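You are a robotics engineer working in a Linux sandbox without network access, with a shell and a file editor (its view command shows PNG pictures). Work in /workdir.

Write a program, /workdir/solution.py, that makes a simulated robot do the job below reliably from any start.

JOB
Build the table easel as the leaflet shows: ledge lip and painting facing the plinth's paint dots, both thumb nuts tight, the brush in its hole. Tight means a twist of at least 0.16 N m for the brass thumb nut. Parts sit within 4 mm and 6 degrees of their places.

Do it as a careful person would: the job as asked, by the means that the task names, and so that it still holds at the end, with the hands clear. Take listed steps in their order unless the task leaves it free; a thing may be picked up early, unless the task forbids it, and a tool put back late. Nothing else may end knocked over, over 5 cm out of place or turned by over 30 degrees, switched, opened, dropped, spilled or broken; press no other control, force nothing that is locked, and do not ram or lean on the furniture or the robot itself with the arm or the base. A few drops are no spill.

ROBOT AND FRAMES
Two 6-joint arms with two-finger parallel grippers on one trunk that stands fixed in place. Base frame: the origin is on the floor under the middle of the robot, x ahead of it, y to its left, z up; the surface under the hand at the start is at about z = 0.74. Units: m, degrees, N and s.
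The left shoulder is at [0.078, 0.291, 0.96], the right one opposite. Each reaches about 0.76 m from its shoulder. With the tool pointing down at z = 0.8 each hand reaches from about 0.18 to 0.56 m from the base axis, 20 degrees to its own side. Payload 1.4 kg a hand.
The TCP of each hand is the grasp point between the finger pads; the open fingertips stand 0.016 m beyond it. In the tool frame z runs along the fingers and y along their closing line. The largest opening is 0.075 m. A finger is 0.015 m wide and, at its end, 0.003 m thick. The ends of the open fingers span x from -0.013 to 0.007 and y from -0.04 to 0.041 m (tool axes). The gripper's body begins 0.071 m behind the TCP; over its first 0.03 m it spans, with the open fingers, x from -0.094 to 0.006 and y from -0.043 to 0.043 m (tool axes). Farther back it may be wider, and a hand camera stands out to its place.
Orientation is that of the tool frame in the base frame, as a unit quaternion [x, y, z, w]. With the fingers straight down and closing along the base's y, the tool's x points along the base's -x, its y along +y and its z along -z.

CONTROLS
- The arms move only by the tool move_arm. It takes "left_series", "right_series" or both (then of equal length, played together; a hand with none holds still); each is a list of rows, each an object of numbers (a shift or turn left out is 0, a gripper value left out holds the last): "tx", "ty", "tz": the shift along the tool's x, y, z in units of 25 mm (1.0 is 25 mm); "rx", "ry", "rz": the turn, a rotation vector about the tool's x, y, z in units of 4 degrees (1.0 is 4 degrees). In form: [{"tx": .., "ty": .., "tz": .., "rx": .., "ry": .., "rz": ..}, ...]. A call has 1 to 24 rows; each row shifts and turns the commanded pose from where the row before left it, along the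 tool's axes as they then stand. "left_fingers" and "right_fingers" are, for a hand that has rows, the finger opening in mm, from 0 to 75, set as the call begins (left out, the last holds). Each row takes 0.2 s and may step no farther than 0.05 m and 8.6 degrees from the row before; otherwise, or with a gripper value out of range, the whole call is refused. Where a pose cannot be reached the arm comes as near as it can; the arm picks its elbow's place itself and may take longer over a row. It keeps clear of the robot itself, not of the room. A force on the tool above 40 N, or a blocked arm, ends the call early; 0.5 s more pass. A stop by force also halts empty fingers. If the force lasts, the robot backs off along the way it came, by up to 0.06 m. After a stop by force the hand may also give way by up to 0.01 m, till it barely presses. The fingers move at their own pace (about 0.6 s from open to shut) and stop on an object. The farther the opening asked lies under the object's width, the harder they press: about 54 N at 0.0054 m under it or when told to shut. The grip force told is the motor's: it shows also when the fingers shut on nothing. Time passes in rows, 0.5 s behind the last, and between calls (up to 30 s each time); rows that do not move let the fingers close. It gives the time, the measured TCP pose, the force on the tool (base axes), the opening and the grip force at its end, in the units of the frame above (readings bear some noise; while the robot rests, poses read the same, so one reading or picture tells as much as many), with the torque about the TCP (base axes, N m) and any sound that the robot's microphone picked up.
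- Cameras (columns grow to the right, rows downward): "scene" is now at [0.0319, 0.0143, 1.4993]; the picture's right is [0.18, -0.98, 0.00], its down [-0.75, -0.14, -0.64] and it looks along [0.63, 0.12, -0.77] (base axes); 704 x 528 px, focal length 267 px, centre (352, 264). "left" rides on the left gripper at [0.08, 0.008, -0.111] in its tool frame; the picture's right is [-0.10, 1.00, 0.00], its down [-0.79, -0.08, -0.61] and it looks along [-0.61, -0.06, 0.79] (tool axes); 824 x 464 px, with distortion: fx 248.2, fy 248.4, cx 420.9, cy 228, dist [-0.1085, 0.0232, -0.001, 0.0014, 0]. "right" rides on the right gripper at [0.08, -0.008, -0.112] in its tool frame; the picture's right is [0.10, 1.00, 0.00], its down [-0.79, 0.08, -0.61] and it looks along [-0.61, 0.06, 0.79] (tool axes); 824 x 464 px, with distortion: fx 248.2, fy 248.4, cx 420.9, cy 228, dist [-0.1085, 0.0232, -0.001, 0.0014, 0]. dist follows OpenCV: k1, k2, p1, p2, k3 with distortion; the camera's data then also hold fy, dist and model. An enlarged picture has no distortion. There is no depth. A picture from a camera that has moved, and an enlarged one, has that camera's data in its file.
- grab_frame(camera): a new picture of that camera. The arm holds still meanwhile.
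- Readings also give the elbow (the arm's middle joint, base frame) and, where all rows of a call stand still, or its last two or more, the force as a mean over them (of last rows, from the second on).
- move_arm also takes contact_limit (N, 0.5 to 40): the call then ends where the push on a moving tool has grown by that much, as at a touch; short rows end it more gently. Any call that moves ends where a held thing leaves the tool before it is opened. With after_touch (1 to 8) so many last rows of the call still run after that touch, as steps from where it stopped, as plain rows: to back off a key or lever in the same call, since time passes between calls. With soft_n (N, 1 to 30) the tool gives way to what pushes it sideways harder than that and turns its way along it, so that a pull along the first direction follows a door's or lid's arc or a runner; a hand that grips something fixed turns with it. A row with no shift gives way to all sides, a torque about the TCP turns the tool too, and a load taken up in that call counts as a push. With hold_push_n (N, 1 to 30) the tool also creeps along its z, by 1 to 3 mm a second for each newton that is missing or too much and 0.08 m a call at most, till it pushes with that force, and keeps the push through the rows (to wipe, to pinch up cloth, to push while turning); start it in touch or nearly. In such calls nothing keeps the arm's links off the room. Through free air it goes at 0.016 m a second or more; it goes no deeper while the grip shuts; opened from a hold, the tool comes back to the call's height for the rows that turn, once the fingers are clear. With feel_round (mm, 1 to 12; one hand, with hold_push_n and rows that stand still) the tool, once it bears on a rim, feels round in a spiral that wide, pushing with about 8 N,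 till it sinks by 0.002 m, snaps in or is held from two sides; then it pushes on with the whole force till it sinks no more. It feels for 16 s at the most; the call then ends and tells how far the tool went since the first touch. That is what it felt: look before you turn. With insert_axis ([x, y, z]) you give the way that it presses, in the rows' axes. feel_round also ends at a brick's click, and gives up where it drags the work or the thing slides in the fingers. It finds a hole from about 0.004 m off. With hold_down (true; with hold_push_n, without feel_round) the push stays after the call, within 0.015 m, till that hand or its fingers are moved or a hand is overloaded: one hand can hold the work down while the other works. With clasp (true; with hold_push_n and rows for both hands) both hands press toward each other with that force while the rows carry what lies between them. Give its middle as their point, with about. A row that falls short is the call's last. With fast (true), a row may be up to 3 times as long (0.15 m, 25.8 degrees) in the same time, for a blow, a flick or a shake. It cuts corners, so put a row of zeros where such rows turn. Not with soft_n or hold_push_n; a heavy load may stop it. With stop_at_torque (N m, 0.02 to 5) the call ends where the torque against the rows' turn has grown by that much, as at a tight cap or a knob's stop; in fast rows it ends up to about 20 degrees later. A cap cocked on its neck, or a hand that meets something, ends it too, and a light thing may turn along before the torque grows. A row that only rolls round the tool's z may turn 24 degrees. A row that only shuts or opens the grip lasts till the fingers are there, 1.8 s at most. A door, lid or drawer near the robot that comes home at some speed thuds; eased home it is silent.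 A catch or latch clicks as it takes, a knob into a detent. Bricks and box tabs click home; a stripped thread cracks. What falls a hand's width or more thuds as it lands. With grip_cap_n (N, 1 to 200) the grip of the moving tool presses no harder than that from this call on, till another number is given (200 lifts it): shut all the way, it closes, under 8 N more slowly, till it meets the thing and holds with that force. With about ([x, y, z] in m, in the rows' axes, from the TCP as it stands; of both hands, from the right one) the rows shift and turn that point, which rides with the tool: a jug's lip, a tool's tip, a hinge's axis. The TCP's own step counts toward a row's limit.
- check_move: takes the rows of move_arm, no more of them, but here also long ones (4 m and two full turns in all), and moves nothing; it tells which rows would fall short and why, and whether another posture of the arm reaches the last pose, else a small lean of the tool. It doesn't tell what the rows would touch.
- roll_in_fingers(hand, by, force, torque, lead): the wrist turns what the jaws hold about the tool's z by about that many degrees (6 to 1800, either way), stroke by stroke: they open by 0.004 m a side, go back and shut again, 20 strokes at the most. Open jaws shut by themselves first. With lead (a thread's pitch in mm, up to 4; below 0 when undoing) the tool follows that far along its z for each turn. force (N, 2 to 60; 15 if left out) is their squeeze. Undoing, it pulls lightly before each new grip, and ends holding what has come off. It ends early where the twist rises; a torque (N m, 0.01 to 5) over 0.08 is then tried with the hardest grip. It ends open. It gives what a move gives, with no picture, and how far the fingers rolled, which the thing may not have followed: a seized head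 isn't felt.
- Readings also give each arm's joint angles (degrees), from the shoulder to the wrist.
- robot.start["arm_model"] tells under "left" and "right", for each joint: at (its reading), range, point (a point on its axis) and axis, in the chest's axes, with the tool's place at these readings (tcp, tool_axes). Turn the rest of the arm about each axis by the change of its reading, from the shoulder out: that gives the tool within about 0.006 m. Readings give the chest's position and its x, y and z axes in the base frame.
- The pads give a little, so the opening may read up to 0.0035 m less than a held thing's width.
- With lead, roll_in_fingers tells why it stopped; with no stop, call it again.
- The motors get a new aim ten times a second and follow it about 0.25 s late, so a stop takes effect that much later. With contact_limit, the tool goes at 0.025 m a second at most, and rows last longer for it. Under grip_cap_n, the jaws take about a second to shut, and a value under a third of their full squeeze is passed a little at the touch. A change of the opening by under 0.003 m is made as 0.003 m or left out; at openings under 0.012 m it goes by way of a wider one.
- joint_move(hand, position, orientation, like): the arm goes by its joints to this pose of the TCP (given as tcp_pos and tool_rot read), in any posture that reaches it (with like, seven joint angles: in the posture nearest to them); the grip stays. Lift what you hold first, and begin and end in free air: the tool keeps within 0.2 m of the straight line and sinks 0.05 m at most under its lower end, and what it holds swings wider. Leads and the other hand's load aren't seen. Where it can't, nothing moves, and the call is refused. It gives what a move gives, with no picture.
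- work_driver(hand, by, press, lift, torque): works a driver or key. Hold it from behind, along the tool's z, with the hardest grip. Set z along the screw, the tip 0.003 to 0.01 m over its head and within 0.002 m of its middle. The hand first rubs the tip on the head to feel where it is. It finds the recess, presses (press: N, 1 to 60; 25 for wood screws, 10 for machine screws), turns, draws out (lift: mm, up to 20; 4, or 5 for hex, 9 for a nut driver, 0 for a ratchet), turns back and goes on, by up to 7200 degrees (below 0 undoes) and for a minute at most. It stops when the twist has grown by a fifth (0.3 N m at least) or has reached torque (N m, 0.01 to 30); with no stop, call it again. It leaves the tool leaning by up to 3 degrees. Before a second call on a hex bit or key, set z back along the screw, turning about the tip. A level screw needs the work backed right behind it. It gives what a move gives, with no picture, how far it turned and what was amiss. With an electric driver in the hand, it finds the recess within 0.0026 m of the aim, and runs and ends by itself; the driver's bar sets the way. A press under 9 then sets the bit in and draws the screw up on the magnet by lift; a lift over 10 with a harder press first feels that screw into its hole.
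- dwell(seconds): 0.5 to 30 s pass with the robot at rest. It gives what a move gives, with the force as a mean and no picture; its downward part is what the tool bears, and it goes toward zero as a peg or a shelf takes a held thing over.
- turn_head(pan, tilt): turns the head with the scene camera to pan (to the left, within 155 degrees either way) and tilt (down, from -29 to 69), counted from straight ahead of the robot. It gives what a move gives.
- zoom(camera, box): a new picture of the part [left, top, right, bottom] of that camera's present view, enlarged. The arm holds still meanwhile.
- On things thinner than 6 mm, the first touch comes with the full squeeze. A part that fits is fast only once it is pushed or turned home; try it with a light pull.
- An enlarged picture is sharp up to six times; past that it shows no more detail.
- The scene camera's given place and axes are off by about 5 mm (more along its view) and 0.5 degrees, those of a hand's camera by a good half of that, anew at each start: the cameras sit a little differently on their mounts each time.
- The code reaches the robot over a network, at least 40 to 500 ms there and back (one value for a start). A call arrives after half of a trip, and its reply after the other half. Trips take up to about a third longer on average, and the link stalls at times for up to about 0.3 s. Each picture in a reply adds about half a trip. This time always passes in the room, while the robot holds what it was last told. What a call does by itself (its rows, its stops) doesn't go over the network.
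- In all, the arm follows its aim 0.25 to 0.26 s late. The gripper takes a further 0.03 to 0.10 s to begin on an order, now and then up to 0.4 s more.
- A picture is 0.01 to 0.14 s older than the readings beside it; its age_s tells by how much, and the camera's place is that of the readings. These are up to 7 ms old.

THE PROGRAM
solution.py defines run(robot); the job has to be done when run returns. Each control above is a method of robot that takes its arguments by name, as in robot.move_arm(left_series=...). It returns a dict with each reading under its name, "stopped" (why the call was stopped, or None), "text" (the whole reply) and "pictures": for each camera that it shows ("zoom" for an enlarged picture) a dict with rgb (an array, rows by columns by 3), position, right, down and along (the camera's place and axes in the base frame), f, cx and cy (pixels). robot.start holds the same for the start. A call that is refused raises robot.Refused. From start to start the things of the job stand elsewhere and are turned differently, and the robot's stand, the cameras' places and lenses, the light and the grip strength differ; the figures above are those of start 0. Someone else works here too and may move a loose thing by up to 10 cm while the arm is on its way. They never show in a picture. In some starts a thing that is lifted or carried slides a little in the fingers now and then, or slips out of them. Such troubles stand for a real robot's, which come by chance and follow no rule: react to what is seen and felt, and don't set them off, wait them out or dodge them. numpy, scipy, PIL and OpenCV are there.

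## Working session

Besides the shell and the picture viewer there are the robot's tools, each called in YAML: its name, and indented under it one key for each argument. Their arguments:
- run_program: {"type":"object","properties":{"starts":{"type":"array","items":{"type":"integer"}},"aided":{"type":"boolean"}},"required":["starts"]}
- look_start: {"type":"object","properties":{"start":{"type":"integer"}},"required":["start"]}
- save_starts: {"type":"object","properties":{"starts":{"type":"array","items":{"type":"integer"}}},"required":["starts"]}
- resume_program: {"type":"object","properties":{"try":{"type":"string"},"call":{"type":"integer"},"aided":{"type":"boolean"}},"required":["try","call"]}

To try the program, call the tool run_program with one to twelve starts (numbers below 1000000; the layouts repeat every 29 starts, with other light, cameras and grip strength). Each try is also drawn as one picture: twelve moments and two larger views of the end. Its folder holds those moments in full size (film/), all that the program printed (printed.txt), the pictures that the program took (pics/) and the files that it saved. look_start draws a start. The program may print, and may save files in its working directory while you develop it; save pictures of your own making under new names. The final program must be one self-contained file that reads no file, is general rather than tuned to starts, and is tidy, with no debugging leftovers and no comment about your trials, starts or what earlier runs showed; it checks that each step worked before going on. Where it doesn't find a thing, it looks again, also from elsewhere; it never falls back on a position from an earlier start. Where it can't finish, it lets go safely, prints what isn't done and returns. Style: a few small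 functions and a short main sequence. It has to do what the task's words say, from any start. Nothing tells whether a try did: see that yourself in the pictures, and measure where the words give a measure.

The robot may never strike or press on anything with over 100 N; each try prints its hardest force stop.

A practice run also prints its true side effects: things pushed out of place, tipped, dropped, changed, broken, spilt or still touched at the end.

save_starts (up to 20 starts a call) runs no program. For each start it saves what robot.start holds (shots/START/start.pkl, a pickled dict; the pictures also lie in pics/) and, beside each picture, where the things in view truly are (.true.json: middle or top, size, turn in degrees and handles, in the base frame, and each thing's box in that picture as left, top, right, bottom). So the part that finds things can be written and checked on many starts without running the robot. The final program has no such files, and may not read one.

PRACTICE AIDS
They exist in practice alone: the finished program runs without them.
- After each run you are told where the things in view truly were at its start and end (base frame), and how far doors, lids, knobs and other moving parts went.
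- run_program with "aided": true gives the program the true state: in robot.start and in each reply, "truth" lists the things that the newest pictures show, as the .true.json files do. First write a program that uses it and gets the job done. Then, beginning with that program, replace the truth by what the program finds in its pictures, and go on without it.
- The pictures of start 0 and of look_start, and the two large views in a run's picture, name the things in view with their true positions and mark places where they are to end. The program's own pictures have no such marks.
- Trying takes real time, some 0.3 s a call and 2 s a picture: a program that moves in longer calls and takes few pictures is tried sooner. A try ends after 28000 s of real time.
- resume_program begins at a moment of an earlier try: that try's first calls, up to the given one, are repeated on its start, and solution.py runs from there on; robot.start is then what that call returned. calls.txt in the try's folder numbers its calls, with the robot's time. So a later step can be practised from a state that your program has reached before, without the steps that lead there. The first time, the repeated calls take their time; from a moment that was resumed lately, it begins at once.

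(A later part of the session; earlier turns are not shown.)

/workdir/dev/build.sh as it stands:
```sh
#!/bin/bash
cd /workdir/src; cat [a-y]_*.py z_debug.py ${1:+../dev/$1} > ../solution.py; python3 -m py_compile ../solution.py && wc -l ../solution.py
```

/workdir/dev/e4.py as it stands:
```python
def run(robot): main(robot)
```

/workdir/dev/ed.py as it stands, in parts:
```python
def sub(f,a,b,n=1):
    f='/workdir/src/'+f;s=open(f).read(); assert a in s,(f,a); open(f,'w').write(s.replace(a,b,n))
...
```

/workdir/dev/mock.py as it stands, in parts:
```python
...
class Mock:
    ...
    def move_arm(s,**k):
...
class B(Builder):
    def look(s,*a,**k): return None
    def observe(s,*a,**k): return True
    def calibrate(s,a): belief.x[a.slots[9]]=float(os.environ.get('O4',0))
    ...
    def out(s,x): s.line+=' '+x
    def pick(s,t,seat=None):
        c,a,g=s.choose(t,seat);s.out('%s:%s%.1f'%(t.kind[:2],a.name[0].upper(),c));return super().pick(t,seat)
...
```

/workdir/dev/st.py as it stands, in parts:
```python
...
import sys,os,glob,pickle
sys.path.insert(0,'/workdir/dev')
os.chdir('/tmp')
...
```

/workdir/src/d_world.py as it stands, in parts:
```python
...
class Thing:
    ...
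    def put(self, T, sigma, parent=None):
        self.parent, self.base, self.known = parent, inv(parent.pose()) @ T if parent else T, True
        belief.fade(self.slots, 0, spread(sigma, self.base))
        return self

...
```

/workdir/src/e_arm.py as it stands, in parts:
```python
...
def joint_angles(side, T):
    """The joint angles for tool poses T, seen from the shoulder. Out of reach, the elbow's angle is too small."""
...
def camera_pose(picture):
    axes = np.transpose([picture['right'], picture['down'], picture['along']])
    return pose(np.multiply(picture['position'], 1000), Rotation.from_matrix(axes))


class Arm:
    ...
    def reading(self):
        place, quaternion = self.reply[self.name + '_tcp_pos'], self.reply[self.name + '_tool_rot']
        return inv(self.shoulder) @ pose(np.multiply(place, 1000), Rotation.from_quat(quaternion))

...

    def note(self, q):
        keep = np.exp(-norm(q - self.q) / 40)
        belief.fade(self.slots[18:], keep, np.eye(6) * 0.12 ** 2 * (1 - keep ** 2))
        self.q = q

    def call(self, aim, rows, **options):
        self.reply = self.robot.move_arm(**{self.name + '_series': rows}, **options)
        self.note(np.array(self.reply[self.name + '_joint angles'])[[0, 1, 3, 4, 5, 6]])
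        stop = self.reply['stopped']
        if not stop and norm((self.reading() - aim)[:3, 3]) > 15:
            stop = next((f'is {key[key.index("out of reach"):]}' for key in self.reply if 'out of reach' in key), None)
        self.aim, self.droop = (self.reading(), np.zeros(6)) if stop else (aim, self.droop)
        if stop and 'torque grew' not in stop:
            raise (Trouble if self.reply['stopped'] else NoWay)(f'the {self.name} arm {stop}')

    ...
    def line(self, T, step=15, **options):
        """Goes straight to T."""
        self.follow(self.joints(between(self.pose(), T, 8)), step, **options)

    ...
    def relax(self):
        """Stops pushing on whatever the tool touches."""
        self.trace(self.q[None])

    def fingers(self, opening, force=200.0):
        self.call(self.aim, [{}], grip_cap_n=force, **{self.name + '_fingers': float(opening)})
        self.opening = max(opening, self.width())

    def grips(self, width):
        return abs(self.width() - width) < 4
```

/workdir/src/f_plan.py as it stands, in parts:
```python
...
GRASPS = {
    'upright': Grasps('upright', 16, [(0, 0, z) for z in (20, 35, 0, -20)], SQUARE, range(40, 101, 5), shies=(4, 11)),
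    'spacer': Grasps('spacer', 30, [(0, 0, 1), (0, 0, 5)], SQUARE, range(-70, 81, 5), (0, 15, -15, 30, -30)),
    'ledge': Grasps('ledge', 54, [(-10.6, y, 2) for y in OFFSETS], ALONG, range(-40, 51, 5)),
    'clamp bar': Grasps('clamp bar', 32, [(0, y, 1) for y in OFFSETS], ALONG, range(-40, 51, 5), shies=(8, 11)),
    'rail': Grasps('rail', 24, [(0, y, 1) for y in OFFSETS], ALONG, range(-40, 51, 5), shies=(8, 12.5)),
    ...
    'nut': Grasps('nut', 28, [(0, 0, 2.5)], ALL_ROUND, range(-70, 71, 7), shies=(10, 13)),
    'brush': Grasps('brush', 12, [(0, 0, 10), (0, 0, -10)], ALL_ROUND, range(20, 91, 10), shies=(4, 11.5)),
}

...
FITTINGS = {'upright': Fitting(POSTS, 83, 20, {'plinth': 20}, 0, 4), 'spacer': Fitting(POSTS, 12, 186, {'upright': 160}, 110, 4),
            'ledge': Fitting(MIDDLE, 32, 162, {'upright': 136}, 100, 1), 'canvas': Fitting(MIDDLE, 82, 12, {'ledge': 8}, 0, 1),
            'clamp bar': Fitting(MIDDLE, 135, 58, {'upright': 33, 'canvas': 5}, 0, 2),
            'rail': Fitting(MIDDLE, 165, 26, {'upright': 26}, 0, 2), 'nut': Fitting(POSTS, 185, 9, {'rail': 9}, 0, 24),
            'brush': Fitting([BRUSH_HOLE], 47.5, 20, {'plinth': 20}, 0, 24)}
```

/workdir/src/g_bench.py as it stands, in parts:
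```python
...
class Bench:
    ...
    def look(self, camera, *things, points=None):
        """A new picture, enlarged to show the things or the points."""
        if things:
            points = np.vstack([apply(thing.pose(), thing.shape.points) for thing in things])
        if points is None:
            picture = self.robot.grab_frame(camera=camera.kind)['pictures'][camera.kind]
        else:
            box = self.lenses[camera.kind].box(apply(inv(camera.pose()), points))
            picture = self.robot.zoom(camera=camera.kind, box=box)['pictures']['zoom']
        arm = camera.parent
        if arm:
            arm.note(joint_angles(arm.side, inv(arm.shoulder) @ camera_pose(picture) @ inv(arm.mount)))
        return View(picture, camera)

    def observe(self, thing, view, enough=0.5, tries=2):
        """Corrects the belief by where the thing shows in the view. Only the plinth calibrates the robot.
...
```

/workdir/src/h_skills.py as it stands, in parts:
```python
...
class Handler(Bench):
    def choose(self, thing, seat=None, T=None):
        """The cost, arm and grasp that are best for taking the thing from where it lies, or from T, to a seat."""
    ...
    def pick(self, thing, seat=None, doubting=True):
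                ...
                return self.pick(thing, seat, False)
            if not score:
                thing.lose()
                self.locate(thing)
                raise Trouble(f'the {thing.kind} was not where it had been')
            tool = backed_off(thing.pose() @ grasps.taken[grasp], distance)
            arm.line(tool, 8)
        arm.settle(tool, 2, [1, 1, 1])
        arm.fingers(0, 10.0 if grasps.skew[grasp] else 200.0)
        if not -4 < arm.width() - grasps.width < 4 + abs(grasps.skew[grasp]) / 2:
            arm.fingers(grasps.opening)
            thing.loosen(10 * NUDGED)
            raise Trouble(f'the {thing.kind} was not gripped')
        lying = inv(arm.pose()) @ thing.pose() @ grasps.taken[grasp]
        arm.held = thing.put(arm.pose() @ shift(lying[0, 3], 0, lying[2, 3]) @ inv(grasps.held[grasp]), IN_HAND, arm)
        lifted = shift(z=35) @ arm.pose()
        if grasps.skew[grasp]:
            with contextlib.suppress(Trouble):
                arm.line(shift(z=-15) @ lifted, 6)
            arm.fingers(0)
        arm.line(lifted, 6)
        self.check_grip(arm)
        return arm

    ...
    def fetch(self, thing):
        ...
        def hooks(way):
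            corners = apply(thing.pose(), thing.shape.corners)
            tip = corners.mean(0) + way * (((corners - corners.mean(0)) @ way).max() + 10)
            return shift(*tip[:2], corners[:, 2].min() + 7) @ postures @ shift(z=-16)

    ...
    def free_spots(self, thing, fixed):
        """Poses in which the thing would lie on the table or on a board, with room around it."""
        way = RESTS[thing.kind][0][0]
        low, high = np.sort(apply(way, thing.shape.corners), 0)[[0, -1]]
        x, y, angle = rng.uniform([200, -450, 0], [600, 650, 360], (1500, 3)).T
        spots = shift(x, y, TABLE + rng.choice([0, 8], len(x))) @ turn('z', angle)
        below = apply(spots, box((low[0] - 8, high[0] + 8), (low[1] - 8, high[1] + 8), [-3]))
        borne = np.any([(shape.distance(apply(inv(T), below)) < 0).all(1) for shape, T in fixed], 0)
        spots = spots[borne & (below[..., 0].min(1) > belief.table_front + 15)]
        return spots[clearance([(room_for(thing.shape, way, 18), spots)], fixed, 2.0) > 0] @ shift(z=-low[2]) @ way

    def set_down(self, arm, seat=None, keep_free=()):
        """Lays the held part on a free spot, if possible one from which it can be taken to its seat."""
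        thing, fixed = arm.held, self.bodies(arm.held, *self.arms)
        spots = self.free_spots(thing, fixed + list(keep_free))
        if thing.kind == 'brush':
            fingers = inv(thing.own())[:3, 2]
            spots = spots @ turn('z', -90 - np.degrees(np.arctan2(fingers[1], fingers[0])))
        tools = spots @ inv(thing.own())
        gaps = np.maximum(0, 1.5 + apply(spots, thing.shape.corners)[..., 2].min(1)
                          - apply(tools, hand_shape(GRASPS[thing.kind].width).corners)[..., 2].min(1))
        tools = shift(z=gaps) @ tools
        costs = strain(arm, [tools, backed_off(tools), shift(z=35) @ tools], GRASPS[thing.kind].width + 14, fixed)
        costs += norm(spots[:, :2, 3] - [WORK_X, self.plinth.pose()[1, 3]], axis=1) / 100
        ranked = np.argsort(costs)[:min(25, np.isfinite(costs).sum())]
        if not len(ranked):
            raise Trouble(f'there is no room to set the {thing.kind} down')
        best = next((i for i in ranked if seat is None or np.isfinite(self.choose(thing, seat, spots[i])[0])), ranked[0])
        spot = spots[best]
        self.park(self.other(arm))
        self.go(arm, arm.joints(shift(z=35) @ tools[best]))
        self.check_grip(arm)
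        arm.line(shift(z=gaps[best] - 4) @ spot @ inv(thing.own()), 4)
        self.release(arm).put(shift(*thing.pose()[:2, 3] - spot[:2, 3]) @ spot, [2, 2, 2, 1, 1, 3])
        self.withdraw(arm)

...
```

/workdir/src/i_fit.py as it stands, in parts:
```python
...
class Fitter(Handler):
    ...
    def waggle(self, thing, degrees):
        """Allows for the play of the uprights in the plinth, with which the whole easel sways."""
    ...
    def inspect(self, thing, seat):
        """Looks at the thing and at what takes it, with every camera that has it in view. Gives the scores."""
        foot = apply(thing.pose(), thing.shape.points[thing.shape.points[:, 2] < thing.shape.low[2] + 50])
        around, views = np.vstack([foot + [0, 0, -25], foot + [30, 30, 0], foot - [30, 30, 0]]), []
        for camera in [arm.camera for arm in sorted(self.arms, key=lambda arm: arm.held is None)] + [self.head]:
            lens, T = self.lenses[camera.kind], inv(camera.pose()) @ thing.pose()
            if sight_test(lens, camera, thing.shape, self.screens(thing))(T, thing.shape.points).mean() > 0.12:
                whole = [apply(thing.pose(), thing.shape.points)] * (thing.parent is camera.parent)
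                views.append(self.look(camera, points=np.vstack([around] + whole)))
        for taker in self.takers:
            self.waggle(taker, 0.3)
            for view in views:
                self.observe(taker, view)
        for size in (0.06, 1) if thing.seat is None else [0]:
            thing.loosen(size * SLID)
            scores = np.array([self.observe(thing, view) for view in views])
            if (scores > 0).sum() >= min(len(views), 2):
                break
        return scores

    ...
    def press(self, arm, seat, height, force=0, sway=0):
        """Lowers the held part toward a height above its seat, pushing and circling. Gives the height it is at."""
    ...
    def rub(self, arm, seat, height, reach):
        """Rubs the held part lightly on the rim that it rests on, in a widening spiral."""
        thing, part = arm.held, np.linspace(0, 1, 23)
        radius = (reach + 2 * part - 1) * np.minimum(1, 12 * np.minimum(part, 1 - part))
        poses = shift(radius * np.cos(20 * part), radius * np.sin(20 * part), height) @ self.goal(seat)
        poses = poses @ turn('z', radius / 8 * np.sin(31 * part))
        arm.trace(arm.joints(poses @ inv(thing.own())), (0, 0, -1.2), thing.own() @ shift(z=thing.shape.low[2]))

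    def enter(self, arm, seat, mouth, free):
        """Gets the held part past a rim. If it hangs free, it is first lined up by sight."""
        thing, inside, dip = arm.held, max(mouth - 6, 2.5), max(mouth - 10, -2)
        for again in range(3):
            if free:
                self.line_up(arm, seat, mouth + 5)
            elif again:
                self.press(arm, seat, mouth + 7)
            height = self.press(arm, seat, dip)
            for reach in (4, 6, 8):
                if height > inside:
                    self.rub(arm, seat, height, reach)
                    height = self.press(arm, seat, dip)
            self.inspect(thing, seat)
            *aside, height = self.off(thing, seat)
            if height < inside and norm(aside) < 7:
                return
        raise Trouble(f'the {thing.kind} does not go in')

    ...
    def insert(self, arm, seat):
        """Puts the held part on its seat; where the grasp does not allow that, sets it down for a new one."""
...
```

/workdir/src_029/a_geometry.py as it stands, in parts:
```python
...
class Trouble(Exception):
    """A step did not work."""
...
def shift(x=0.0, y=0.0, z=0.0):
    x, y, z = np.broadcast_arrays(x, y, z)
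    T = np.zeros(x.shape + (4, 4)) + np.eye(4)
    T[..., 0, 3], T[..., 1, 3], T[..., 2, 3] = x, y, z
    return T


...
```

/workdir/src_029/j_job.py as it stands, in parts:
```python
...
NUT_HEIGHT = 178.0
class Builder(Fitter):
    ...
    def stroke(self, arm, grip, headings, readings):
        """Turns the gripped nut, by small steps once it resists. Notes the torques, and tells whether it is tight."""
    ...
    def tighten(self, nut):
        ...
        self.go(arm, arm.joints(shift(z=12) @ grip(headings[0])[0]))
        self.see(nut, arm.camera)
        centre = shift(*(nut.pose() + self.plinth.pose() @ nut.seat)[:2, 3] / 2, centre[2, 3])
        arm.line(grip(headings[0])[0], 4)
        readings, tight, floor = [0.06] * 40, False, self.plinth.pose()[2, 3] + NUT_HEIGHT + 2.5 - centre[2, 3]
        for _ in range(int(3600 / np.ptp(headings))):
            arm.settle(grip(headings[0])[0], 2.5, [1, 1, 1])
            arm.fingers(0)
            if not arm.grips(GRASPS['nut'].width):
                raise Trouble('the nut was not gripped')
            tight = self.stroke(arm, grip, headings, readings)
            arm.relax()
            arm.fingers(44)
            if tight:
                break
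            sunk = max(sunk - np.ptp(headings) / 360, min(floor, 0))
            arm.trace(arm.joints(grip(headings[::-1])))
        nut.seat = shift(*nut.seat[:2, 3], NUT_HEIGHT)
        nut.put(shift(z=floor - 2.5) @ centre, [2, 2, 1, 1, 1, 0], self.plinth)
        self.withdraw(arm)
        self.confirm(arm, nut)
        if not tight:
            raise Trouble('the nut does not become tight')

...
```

```bash
cd /workdir; cat dev/ed.py; python3 - <<'E'
import sys; sys.path.insert(0,'/workdir/dev')
from ed import *
sub('g_bench.py',"""        arm = camera.parent
        if arm:
            arm.note(joint_angles(arm.side, inv(arm.shoulder) @ camera_pose(picture) @ inv(arm.mount)))
""","")
sub('e_arm.py',"""    def note(self, q):
        keep = np.exp(-norm(q - self.q) / 40)
""","""    def note(self, reply):
        self.reply = reply
        q = joint_angles(self.side, self.reading())
        keep = np.exp(-norm(q - self.q) / 40)
""")
sub('e_arm.py',"""        self.reply = self.robot.move_arm(**{self.name + '_series': rows}, **options)
        self.note(np.array(self.reply[self.name + '_joint angles'])[[0, 1, 3, 4, 5, 6]])
""","""        self.note(self.robot.move_arm(**{self.name + '_series': rows}, **options))
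""")
sub('i_fit.py',"""            self.waggle(taker, 0.3)
            for view in views:
                self.observe(taker, view)
""","""            for degrees in (0.3, 1.2):
                self.waggle(taker, degrees)
                if sum(self.observe(taker, view) for view in views):
                    break
""")
sub('i_fit.py',"""        for again in range(3):
            if free:""","""        for again, reach in enumerate((4, 4, 5, 6, 4, 8)):
            if free:""")
sub('i_fit.py',"""            for reach in (4, 6, 8):
                if height > inside:
                    self.rub(arm, seat, height, reach)
                    height = self.press(arm, seat, dip)
""","""            if height > inside:
                self.rub(arm, seat, height, reach)
                self.press(arm, seat, dip)
""")
sub('i_fit.py',"norm(aside) < 7","norm(aside) < 4")
sub('j_job.py',"""            if not arm.grips(GRASPS['nut'].width):
                raise Trouble('the nut was not gripped')
            tight = self.stroke(arm, grip, headings, readings)
            arm.relax()
            arm.fingers(44)
            if tight:
                break
""","""            gripped = arm.grips(GRASPS['nut'].width)
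            tight = gripped and self.stroke(arm, grip, headings, readings)
            arm.relax()
            arm.fingers(44)
            if tight or not gripped:
                break
""")
sub('j_job.py',"""        nut.seat = shift(*nut.seat[:2, 3], NUT_HEIGHT)
        nut.put(shift(z=floor - 2.5) @ centre, [2, 2, 1, 1, 1, 0], self.plinth)
""","""        nut.put(shift(z=(floor if tight else sunk) - 2.5) @ centre, [2, 2, 1 if tight else 3, 1, 1, 0], self.plinth)
""")
sub('f_plan.py',"shies=(4, 11.5)),\n}","shies=(4, 11.5, 13.5)),\n}")
sub('h_skills.py',"(1500, 3)","(4000, 3)")
sub('h_skills.py',"""        ranked = np.argsort(costs)[:min(25, np.isfinite(costs).sum())]
        if not len(ranked):
            raise Trouble(f'there is no room to set the {thing.kind} down')
        best = next((i for i in ranked if seat is None or np.isfinite(self.choose(thing, seat, spots[i])[0])), ranked[0])
        spot = spots[best]
""","""        seat, later = FITTINGS[thing.kind].seats[0] if seat is None else seat, {}
        for i in np.argsort(costs)[:min(25, np.isfinite(costs).sum())]:
            later[i] = min(self.choose(thing, seat, spots[i])[0], 20 + self.choose(thing, None, spots[i])[0])
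            if later[i] < 3 + len(later) / 2:
                break
        if not later:
            raise Trouble(f'there is no room to set the {thing.kind} down')
        best = min(later, key=later.get)
        spot = spots[best]
""")
sub('h_skills.py',"corners[:, 2].min() + 7)","corners[:, 2].min() + min(7, np.ptp(corners[:, 2]) / 3))")
E
awk '/STEP 13/,/STEP 15/' runs/038_start65/log.txt | grep -v "obs.*OK\|stroke\|torque grew\|settle" | cut -c1-170 | head -50
```

```text
def sub(f,a,b,n=1):
    f='/workdir/src/'+f;s=open(f).read(); assert a in s,(f,a); open(f,'w').write(s.replace(a,b,n))
def span(f,a,b,new):
    f='/workdir/src/'+f;s=open(f).read();i=s.index(a);j=s.index(b,i) if b else len(s);open(f,'w').write(s[:i]+new+s[j:])
[675 1172s] STEP 13 fasten [2] cpu 128
[675 1172s]   choose nut [674.6 -282.0 750.2] 85.0 inf left tilt 70 skew 0
[675 1172s]   choose nut [674.6 -282.0 750.2] None inf left tilt 70 skew 0
[675 1172s]   choose nut [674.6 -282.0 750.2] None 1.6 right tilt 42 skew 0
[675 1172s]   choose brush [629.7 -267.1 815.0] None 3.2 right tilt 60 skew 0
[675 1172s]   choose brush [629.7 -267.1 815.0] None 3.2 right tilt 60 skew 0
[686 1192s] PICKED brush right w 9.6 [-0.3 7.7 14.4]
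[686 1192s] TROUBLE there is no room to set the brush down ['fit', 'pick', 'make_room', 'set_down']
[686 1192s] TROUBLE there is no room to set the brush down ['run', 'attempt', 'recover', 'set_down']
[686 1192s] TROUBLE there is no room to set the brush down ['run', 'attempt', 'recover', 'set_down']
[692 1205s] SETDOWN brush [541.7 -446.4 746.0 19.1 -117.2 -117.2]
[692 1205s]   choose nut [673.4 -283.9 749.9] 85.0 inf left tilt 70 skew 0
[692 1205s]   choose nut [673.4 -283.9 749.9] None inf left tilt 70 skew 0
[692 1205s] TROUBLE the nut was out of reach ['fasten', 'fit', 'pick', 'make_room', 'fetch']
[694 1211s]   search nut scene v255 0.82 [676.1 -283.5 747.6 3.4 10.4 28.8]
[695 1211s]   search nut scene v256 0.80 [675.3 -283.4 748.3 -4.9 9.9 -60.8]
[695 1211s]   choose nut [675.3 -283.4 748.3] 85.0 2.5 right tilt 42 skew 0
[704 1225s] PICKED nut right w 26.4 [-2.5 -4.9 9.8]
[709 1236s]   watch left True [224.5 367.6 1064.0]
[711 1236s]   inspect nut 2 [1.8 0.5 19.0] [-0.5 0.8 -0.5]
[717 1244s]   inspect nut 2 [0.5 0.0 12.1] [-0.0 0.3 -0.0]
[718 1246s]   press [-1] {} -> [-0.4 -0.1 -0.4] [0.2 0.0 -0.1] [4.4, 5.6, 2.1]
[720 1246s]   inspect nut 2 [0.4 0.0 -0.7] [0.4 -0.0 -0.1]
[726 1252s]   inspect nut 3 [0.6 -0.7 -1.2] [0.3 0.1 -0.0]
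[726 1252s] SEATED nut [25.6 84.2 183.8] [0.4 -0.9 -1.2 0.3 0.1 -0.0]
[727 1252s] STROKES left 13 [60.0 -105.0]
[831 1507s]   inspect nut 2 [-0.5 -0.0 -0.2] [0.1 0.1 1.1]
[831 1507s] SEATED nut [24.5 85.0 177.8] [-0.5 -0.0 -0.2 0.1 0.1 1.1]
[831 1507s] STEP 14 fit ['brush'] cpu 135
[831 1507s]   choose brush [541.7 -446.4 746.0] -85.0 5.3 right tilt 60 skew 0
[835 1517s] TROUBLE out of reach of the right arm ['attempt', 'fit', 'pick', 'line', 'joints']
[835 1517s]   choose brush [540.1 -445.0 749.1] -85.0 inf left tilt 20 skew 0
[835 1517s]   choose brush [540.1 -445.0 749.1] None inf left tilt 20 skew 0
[845 1540s] TROUBLE the brush was out of reach ['attempt', 'fit', 'pick', 'make_room', 'fetch']
[846 1540s]   search brush right v277 0.42 None
[848 1545s]   search brush scene v278 0.71 [540.2 -442.3 745.7 25.9 -112.0 -113.5]
[849 1545s]   search brush scene v279 0.68 [540.1 -442.4 746.1 25.8 -113.1 -112.9]
[849 1545s]   choose brush [540.1 -442.4 746.1] -85.0 inf left tilt 20 skew 0
[849 1545s]   choose brush [540.1 -442.4 746.1] None inf left tilt 20 skew 0
[855 1561s] TROUBLE the brush was out of reach ['attempt', 'fit', 'pick', 'make_room', 'fetch']
[856 1561s]   search brush right v281 0.70 [535.2 -445.8 745.3 28.7 -111.0 -111.0]
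[857 1561s]   search brush right v282 0.45 [535.2 -445.8 745.3 28.7 -111.0 -111.0]
[857 1561s]   search brush right v281 0.44 None
[859 1567s]   search brush scene v283 0.71 [535.3 -441.8 745.6 28.7 -109.8 -111.7]
[860 1567s]   search brush scene v284 0.76 [534.9 -441.4 746.2 28.7 -111.5 -110.8]
[860 1567s]   choose brush [534.9 -441.4 746.2] -85.0 inf left tilt 20 skew 0
[860 1567s]   choose brush [534.9 -441.4 746.2] None inf left tilt 20 skew 0
[866 1583s] TROUBLE the brush was out of reach ['attempt', 'fit', 'pick', 'make_room', 'fetch']
[867 1583s]   search brush right v286 0.44 None
[869 1588s]   search brush scene v287 0.73 [529.6 -440.3 745.6 31.1 -108.1 -109.9]
```

```bash
cd /workdir/dev; export OMP_NUM_THREADS=1 OPENBLAS_NUM_THREADS=1; cat p1.py off.py | cut -c1-200 | head -40; sed -i "s/def observe(s,\*a,\*\*k): return True/def observe(s,*a,**k): return 0.9/; s/def pick(s,t,seat=None):/def pick(s,t,seat=None,d=True):/" mock.py; (timeout 550 python3 mock.py 7 2 13 > /tmp/a.txt 2>&1 &  timeout 550 python3 mock.py 6 8 1 > /tmp/b.txt 2>&1; wait); cat /tmp/a.txt /tmp/b.txt
```

```text
from off import *
class R: pass
def layout(s):
    S=pickle.load(open(f'../shots/{s}/start.pkl','rb'));ts=[]
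    for f in glob.glob(f'../shots/{s}/pics/*.true.json'):
        d=json.load(open(f));ts+=d if isinstance(d,list) else d['things']
    tr=[]
    for t in truth(ts):
        if not any(t[0]==u[0] and norm(t[1][:3,3]-u[1][:3,3])<3 for u in tr): tr.append(t)
    W=[[k,T] for k,T,t in tr]
    g=lambda k:[T for a,T in W if a==k]
    if not g('plinth'): W.append(['plinth',shift(425,95,766)])
    for w in W:
        if w[0]=='upright': w[1]=shift(*w[1][:3,3])@turn('z',yaw(g('upright board')[0]) if g('upright board') else 0)@turn('x',90)
    P=g('plinth')[0]
    W+=[['room',shift(P[0,3],P[1,3],740)],['deck',np.eye(4)]]
    if not g('leaflet'): W.append(['leaflet',shift(P[0,3]+310,P[1,3],740)])
    return S,W
STEPS=[('upright',shift(25,85,80),40),('upright',shift(25,-85,80),40),('spacer',shift(25,85,12),190),('spacer',shift(25,-85,12),190),('ledge',shift(25,0,32),166),('canvas',shift(25,0,84),20),('clamp b
SYM={'upright':range(0,360,90),'spacer':range(0,360,90),'clamp bar':(0,180),'rail':(0,180),'nut':range(0,360,30),'brush':range(0,360,30)}
if __name__=='__main__':
  X=float(sys.argv[1])
  for s in map(int,sys.argv[2:]):
    S,W=layout(s);belief.__init__();r=R();r.start=S;arms=[Arm(r,h) for h in('left','right')]
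    pl=[w for w in W if w[0]=='plinth'][0];line='%d (%d %d)'%(s,*pl[1][:2,3]);pl[1]=shift(min(X,pl[1][0,3]),pl[1][1,3],766);t0=time.time()
    loose=[w for w in W if w[0] in GRASPS]
    for k,G,above in STEPS:
        c=[w for w in loose if w[0]==k]
        if not c: line+=' | %s -'%k[:3];W.append([k,pl[1]@G]);continue
        w=max(c,key=lambda w:w[1][1,3]-w[1][0,3]*.3);loose=[v for v in loose if v is not w]
        fixed=[(SHAPES[a],T) for a,T in W if T is not w[1]];best=(np.inf,);pk=pc=''
        for a in arms:
            c1=pick_costs(a,k,w[1],fixed)
            if np.isfinite(c1).any(): pk+=a.name[0]
            for y in SYM.get(k,[0]):
                c2,low=place_costs(a,k,pl[1]@G@turn('z',y),above,fixed,np.isfinite(c1))
                i=np.argmin(c1+c2)
                if (c1+c2)[i]<best[0]: best=((c1+c2)[i],a.name[0],low[i],GRASPS[k].taken[i])
        if np.isfinite(best[0]): line+=' | %s %s%.1f'%(k[:3],best[1],best[0])+(' h%.0f'%best[2] if best[2] else '')
        else:
The easel is built.
7 [525.  95.]  sp:L0.0 down(365,285) up:R0.8 up:R0.8 sp:L2.1 sp:R5.2 le:L8.4 ca:Linf down(503,135) ca:L1.0 cl:L0.2 ra:L0.1 nu:R1.5 [l 13 142] nu:Linf br:R5.1 down(376,-235) nu:R1.7 [l 13 165] br:R4.0 | 790s cpu 46
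The easel is built.
2 [425.  95.]  up:R0.8 up:R3.1 sp:L3.9 sp:R5.2 le:L5.1 ca:L0.5 cl:L0.2 ra:L0.1 nu:R0.5 [l 13 142] nu:Linf fetch(-70,0) <the nut was out of reach> ?nut nu:R1.7 [l 13 165] br:R0.4 | 747s cpu 40
The easel is built.
13 [525.  45.]  up:R0.8 up:R1.2 sp:R3.8 sp:R5.2 le:L2.1 ca:Linf down(469,35) ca:L1.8 cl:L0.2 ra:L0.2 nu:R0.8 [l 13 165] nu:R1.3 [r 13 165] br:R0.5 | 764s cpu 41
The easel is built.
6 [425.  95.]  up:R0.8 up:R1.5 sp:L5.2 sp:R5.2 le:L3.6 ca:L0.3 cl:L0.2 ra:L0.1 nu:L1.3 [l 13 165] nu:R2.8 [l 13 142] br:R0.4 | 725s cpu 37
The easel is built.
8 [475.  -5.]  up:R0.8 up:R0.8 sp:R1.9 sp:R9.2 le:L2.3 ca:L4.4 cl:L0.2 ra:L0.2 nu:R0.9 [r 13 165] nu:R1.7 [l 13 165] br:R0.4 | 718s cpu 36
The easel is built.
1 [475.  -5.]  sp:L0.0 down(293,149) up:R0.8 up:R0.8 sp:R1.9 sp:L3.9 le:L2.3 ca:L3.3 cl:L0.2 ra:L0.2 nu:R0.4 [r 13 165] nu:R1.5 [l 13 165] br:R0.4 | 759s cpu 49
```

```bash
cd /workdir; awk '/STEP 8/,/STEP 9/' runs/038_start71/log.txt | cut -c1-150 | head -12; awk '/STEP 9/,/STEP 11/' runs/038_start71/log.txt | cut -c1-150 | grep -v "obs plinth\|obs upright\|inspect\|obs ledge" | head -50; grep -h "choose canvas" runs/038*/log.txt | cut -c1-120
```

```text
[237 436s] STEP 8 fit ['ledge'] cpu 62
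[237 436s]   choose ledge [408.9 352.1 761.1] 0.0 2.2 left tilt 10 skew 0
[241 446s]   obs ledge left v103 OK 0.77 [-1.3 1.3 3.4 -0.1 0.1 0.0] -> [407.3 352.8 763.9]
[243 449s]   obs ledge left v104 OK 0.83 [0.2 -1.1 0.3 -0.0 0.2 -0.2] -> [407.4 352.5 764.1]
[244 451s]   settle 0 [0.0 -0.5 -1.0] [0.0 0.2 0.2] droop [0.5 -0.3 0.4 0.0 0.0 0.0]
[247 455s]   obs ledge left v105 OK 0.78 [0.2 -2.0 0.3 -0.1 0.4 -0.0] -> [406.6 352.3 797.1]
[247 455s] PICKED ledge left w 53.6 [-10.8 17.6 8.7]
[248 455s]   obs plinth scene v106 OK 0.84 [0.3 0.6 -0.1 -0.0 -0.0 0.0] -> [355.9 43.0 766.0]
[250 461s]   obs ledge left v107 OK 0.71 [0.1 -0.2 -0.2 -0.1 0.5 -0.1] -> [380.3 44.7 972.6]
[251 465s]   watch right True [88.8 -90.5 1133.9]
[254 465s]   obs upright left v108 FAIL 0.00 [0.0 -0.0 0.0 0.0 -0.0 0.0] -> [380.5 -42.1 849.0]
[254 465s]   obs upright right v109 OK 0.85 [0.9 1.0 -0.3 0.2 0.4 -0.1] -> [380.8 -41.9 849.0]
[283 509s] STEP 9 fit ['canvas'] cpu 68
[283 509s]   choose canvas [624.8 334.6 797.9] 0.0 inf left tilt 40 skew 0
[283 509s]   choose canvas [624.8 334.6 797.9] None 3.3 left tilt 40 skew -16
[287 519s]   obs canvas left v122 OK 1.00 [0.7 1.7 0.5 0.1 -0.0 -0.1] -> [625.4 335.9 797.9]
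[289 522s]   obs canvas left v123 OK 0.95 [-1.4 0.8 0.3 0.1 -0.2 0.0] -> [625.0 335.6 798.0]
[293 530s]   settle 3 [0.4 -0.4 0.4] [-0.0 -0.0 -0.0] droop [-0.8 -0.7 -2.7 0.2 0.4 -0.0]
[298 537s]   obs canvas left v124 OK 0.94 [0.0 -0.2 0.6 -0.0 0.2 0.4] -> [626.4 335.8 830.2]
[298 537s] PICKED canvas left w 11.3 [-0.2 -6.3 35.8]
[302 547s]   obs canvas left v126 OK 1.00 [0.0 0.5 0.3 -0.1 -0.0 -0.2] -> [529.5 74.6 822.3]
[306 556s] SETDOWN canvas [529.2 75.7 790.0 0.0 0.0 170.1]
[306 556s]   choose canvas [529.2 75.7 790.0] 0.0 2.9 left tilt 10 skew 8
[309 560s]   obs canvas left v127 OK 0.98 [1.3 -3.1 -0.1 0.2 -0.0 -0.5] -> [530.1 74.0 789.8]
[311 562s]   obs canvas left v128 OK 0.96 [0.2 -1.4 -0.1 0.0 0.1 -0.2] -> [530.1 73.9 789.7]
[314 568s]   settle 2 [1.3 0.7 1.0] [0.1 0.1 -0.1] droop [-0.8 -1.6 -2.0 0.1 0.1 -0.2]
[319 575s]   obs canvas left v129 OK 0.97 [-0.3 0.3 -0.6 0.2 0.2 -0.0] -> [525.7 74.2 824.8]
[319 575s] PICKED canvas left w 11.0 [-0.0 38.5 36.8]
[323 585s]   obs canvas left v131 OK 1.00 [0.1 1.0 -0.5 2.0 0.3 0.2] -> [376.9 46.6 874.5]
[324 590s]   watch right True [126.0 -114.7 979.5]
[327 590s]   obs canvas left v132 OK 0.97 [-0.1 0.7 -0.3 0.5 0.3 0.0] -> [377.1 46.4 873.6]
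[327 590s]   obs canvas right v133 OK 0.79 [0.4 1.9 -1.9 1.7 -0.4 0.4] -> [377.1 47.6 872.1]
[327 590s]   obs canvas scene v134 OK 0.89 [0.6 0.1 0.7 0.1 -0.2 0.1] -> [377.4 47.9 872.9]
[332 602s]   settle 4 [0.3 0.0 -0.5] [0.0 -0.1 -0.1] droop [-0.5 -2.3 2.5 -0.2 -0.4 -0.2]
[334 602s]   obs canvas right v135 FAIL 0.48 [-1.7 1.1 -5.3 0.9 0.6 0.2] -> [380.9 44.3 860.7]
[334 602s]   obs canvas scene v136 FAIL 0.61 [-1.1 -1.0 -0.5 1.5 0.1 -1.8] -> [380.9 44.3 860.7]
[334 602s]   obs canvas right v135 OK 0.71 [0.6 3.8 -5.6 5.4 -0.7 -0.1] -> [381.0 47.8 855.3]
[334 602s]   obs canvas scene v136 OK 0.90 [0.5 -0.0 0.3 -0.2 -0.2 -0.0] -> [381.3 47.9 855.7]
[336 607s]   settle 2 [-0.2 0.5 0.4] [-0.2 0.0 -0.0] droop [0.4 -2.0 0.6 -0.3 -0.1 0.0]
[338 607s]   obs canvas right v137 OK 0.78 [0.7 -0.2 -0.9 -0.0 0.3 0.3] -> [380.5 44.7 861.3]
[338 607s]   obs canvas scene v138 OK 0.80 [-0.9 -0.9 -0.6 -0.2 0.4 -0.3] -> [379.7 43.8 860.7]
[341 615s]   settle 3 [0.0 0.3 1.2] [-0.0 -0.1 -0.1] droop [0.7 -1.8 -1.2 0.0 -0.0 -0.0]
[343 615s]   obs canvas right v139 OK 0.74 [0.2 -0.0 -0.1 -0.0 0.3 -0.1] -> [380.5 44.5 862.3]
[343 615s]   obs canvas scene v140 OK 0.89 [-0.6 -0.3 -0.9 -0.4 1.0 -0.3] -> [379.9 44.1 861.4]
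[344 618s]   press [-2] {} -> [0.0 0.1 -1.4] [0.1 -0.0 -0.1] [0.0, 1.3, 0.7]
[346 618s]   obs canvas right v141 OK 0.79 [0.5 0.9 1.3 0.0 0.1 -0.0] -> [380.5 44.4 846.9]
[346 618s]   obs canvas scene v142 OK 1.00 [0.7 0.8 0.0 -0.1 0.2 0.1] -> [381.0 45.2 847.1]
[352 624s]   obs canvas left v143 OK 0.89 [1.3 0.3 0.0 -0.2 0.3 -0.0] -> [380.9 44.4 847.9]
[352 624s]   obs canvas right v144 OK 0.77 [0.1 0.8 -0.6 0.3 -0.5 -0.1] -> [380.7 44.7 847.4]
[352 624s]   obs canvas scene v145 OK 0.93 [0.1 0.6 -0.0 -0.1 0.0 -0.0] -> [380.9 45.0 847.6]
[352 624s] SEATED canvas [25.1 1.3 81.6] [0.1 1.3 -0.4 -0.0 0.3 -0.3]
[352 624s] STEP 10 fit ['clamp bar'] cpu 76
[352 624s]   choose clamp bar [480.9 331.5 764.4] 0.0 0.2 left tilt 15 skew 0
[357 639s]   obs clamp bar left v146 FAIL 0.27 [1.7 6.0 5.6 -0.3 -0.1 -2.1] -> [480.9 331.5 764.4]
[357 639s]   search clamp bar left v146 0.85 [483.6 364.1 764.3 0.2 0.0 -25.7]
[357 639s]   choose clamp bar [483.6 364.1 764.3] 0.0 0.2 left tilt 15 skew 0
[360 644s]   obs clamp bar left v147 OK 0.77 [-0.3 -0.9 0.2 0.1 0.1 -0.1] -> [483.3 363.3 764.4]
[362 646s]   obs clamp bar left v148 OK 0.78 [-0.1 0.8 -0.7 0.4 -0.0 -0.0] -> [483.2 363.6 764.1]
[364 650s]   settle 1 [-0.3 0.3 0.2] [-0.0 -0.1 0.0] droop [-0.4 -2.4 -3.1 -0.1 0.0 -0.0]
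[367 654s]   obs clamp bar left v149 OK 0.78 [-0.5 -0.6 2.0 -0.7 0.5 -0.2] -> [479.7 362.3 797.1]
[367 654s] PICKED clamp bar left w 31.3 [0.1 -1.3 6.2]
[367 654s] PICKED clamp bar left w 31.3 [0.1 -1.3 6.2]
[357 629s]   choose canvas [570.7 439.8 797.8] 0.0 3.0 left tilt 10 skew -8
[302 659s]   choose canvas [576.4 299.8 797.9] 0.0 3.7 left tilt 40 skew 16
[321 561s]   choose canvas [535.0 408.0 797.9] 0.0 0.5 left tilt 0 skew 0
[349 590s]   choose canvas [588.0 295.2 797.9] 0.0 3.4 left tilt 40 skew 16
[315 534s]   choose canvas [521.2 423.4 798.1] 0.0 inf left tilt 40 skew 0
[315 534s]   choose canvas [521.2 423.4 798.1] None 0.3 left tilt 30 skew 0
[336 579s]   choose canvas [364.9 645.6 790.0] 0.0 1.0 left tilt 0 skew 0
[311 510s]   choose canvas [578.5 291.7 797.8] 0.0 3.6 left tilt 40 skew 16
[322 526s]   choose canvas [524.9 365.6 798.0] 0.0 0.4 left tilt 10 skew 0
[322 542s]   choose canvas [636.0 378.8 797.7] 0.0 inf left tilt 40 skew 0
[322 542s]   choose canvas [636.0 378.8 797.7] None 3.3 left tilt 60 skew -16
[346 587s]   choose canvas [487.9 157.7 790.0] 0.0 1.5 left tilt 0 skew 0
[308 504s]   choose canvas [580.0 261.1 798.0] 0.0 4.4 left tilt 10 skew -8
[296 480s]   choose canvas [481.0 435.6 798.0] 0.0 0.4 left tilt 10 skew 0
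[290 525s]   choose canvas [525.2 346.4 797.9] 0.0 0.2 left tilt 20 skew 0
[283 509s]   choose canvas [624.8 334.6 797.9] 0.0 inf left tilt 40 skew 0
[283 509s]   choose canvas [624.8 334.6 797.9] None 3.3 left tilt 40 skew -16
[306 556s]   choose canvas [529.2 75.7 790.0] 0.0 2.9 left tilt 10 skew 8
```

```bash
cd /workdir; for r in runs/03[378]_*; do a=$(grep "choose canvas" $r/log.txt | grep -v " inf " | head -1 | sed 's/.*left\|.*right//'); b=$(awk '/STEP 10/,/PICKED clamp/' $r/log.txt | grep "obs clamp\|search clamp" | head -1 | sed 's/.*v[0-9]* //' | cut -c1-50); case "$a" in *"skew 0") ;; *) echo $r $a $b;; esac; done
```

```text
runs/033_start15 tilt 10 skew -8 OK 0.78 [-0.4 8.9 -0.4 0.5 0.4 -3.5] -> [432.0 377
runs/033_start18
runs/033_start19
runs/033_start29
runs/033_start30 tilt 40 skew 16 FAIL 0.20 [-7.0 -2.1 -0.2 0.4 0.1 0.9] -> [429.7 3
runs/033_start7 tilt 40 skew -16 FAIL 0.19 [7.8 13.0 -13.9 2.1 -0.4 0.6] -> [486.8
runs/037_start1
runs/037_start10
runs/037_start12
runs/037_start13
runs/037_start17
runs/037_start18
runs/037_start19
runs/037_start2
runs/037_start35
runs/037_start7
runs/037_start8
runs/037_start9
runs/038_start58 tilt 10 skew -8 OK 0.92 [-0.7 1.1 1.0 -0.2 -0.1 -1.1] -> [423.4 44
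runs/038_start59 tilt 40 skew 16 FAIL 0.15 [7.4 -2.3 0.0 0.2 -0.3 -0.1] -> [430.4 3
runs/038_start61 tilt 40 skew 16 OK 0.82 [0.6 -8.4 -2.0 0.0 -0.1 3.4] -> [440.8 290
runs/038_start63 tilt 40 skew 16 FAIL 0.29 [-7.7 -3.5 0.1 -0.1 0.3 -0.1] -> [433.1
runs/038_start65 tilt 60 skew -16 FAIL 0.17 [6.7 0.2 -0.4 0.2 -0.2 -1.1] -> [488.3 3
runs/038_start66 tilt 10 skew -8 OK 0.77 [1.1 0.5 -1.4 0.3 0.0 -0.3] -> [449.9 322.
runs/038_start71 tilt 40 skew -16 FAIL 0.27 [1.7 6.0 5.6 -0.3 -0.1 -2.1] -> [480.9 3
```

```bash
cd /workdir; python3 - <<'E'
import sys; sys.path.insert(0,'/workdir/dev')
from ed import *
sub('h_skills.py',"10.0 if grasps.skew[grasp]","4.0 if grasps.skew[grasp]")
sub('h_skills.py',"arm.line(shift(z=-15) @ lifted, 6)","arm.line(shift(z=-12) @ lifted, 6)")
E
dev/build.sh e4.py
```

```text
1925 ../solution.py
```

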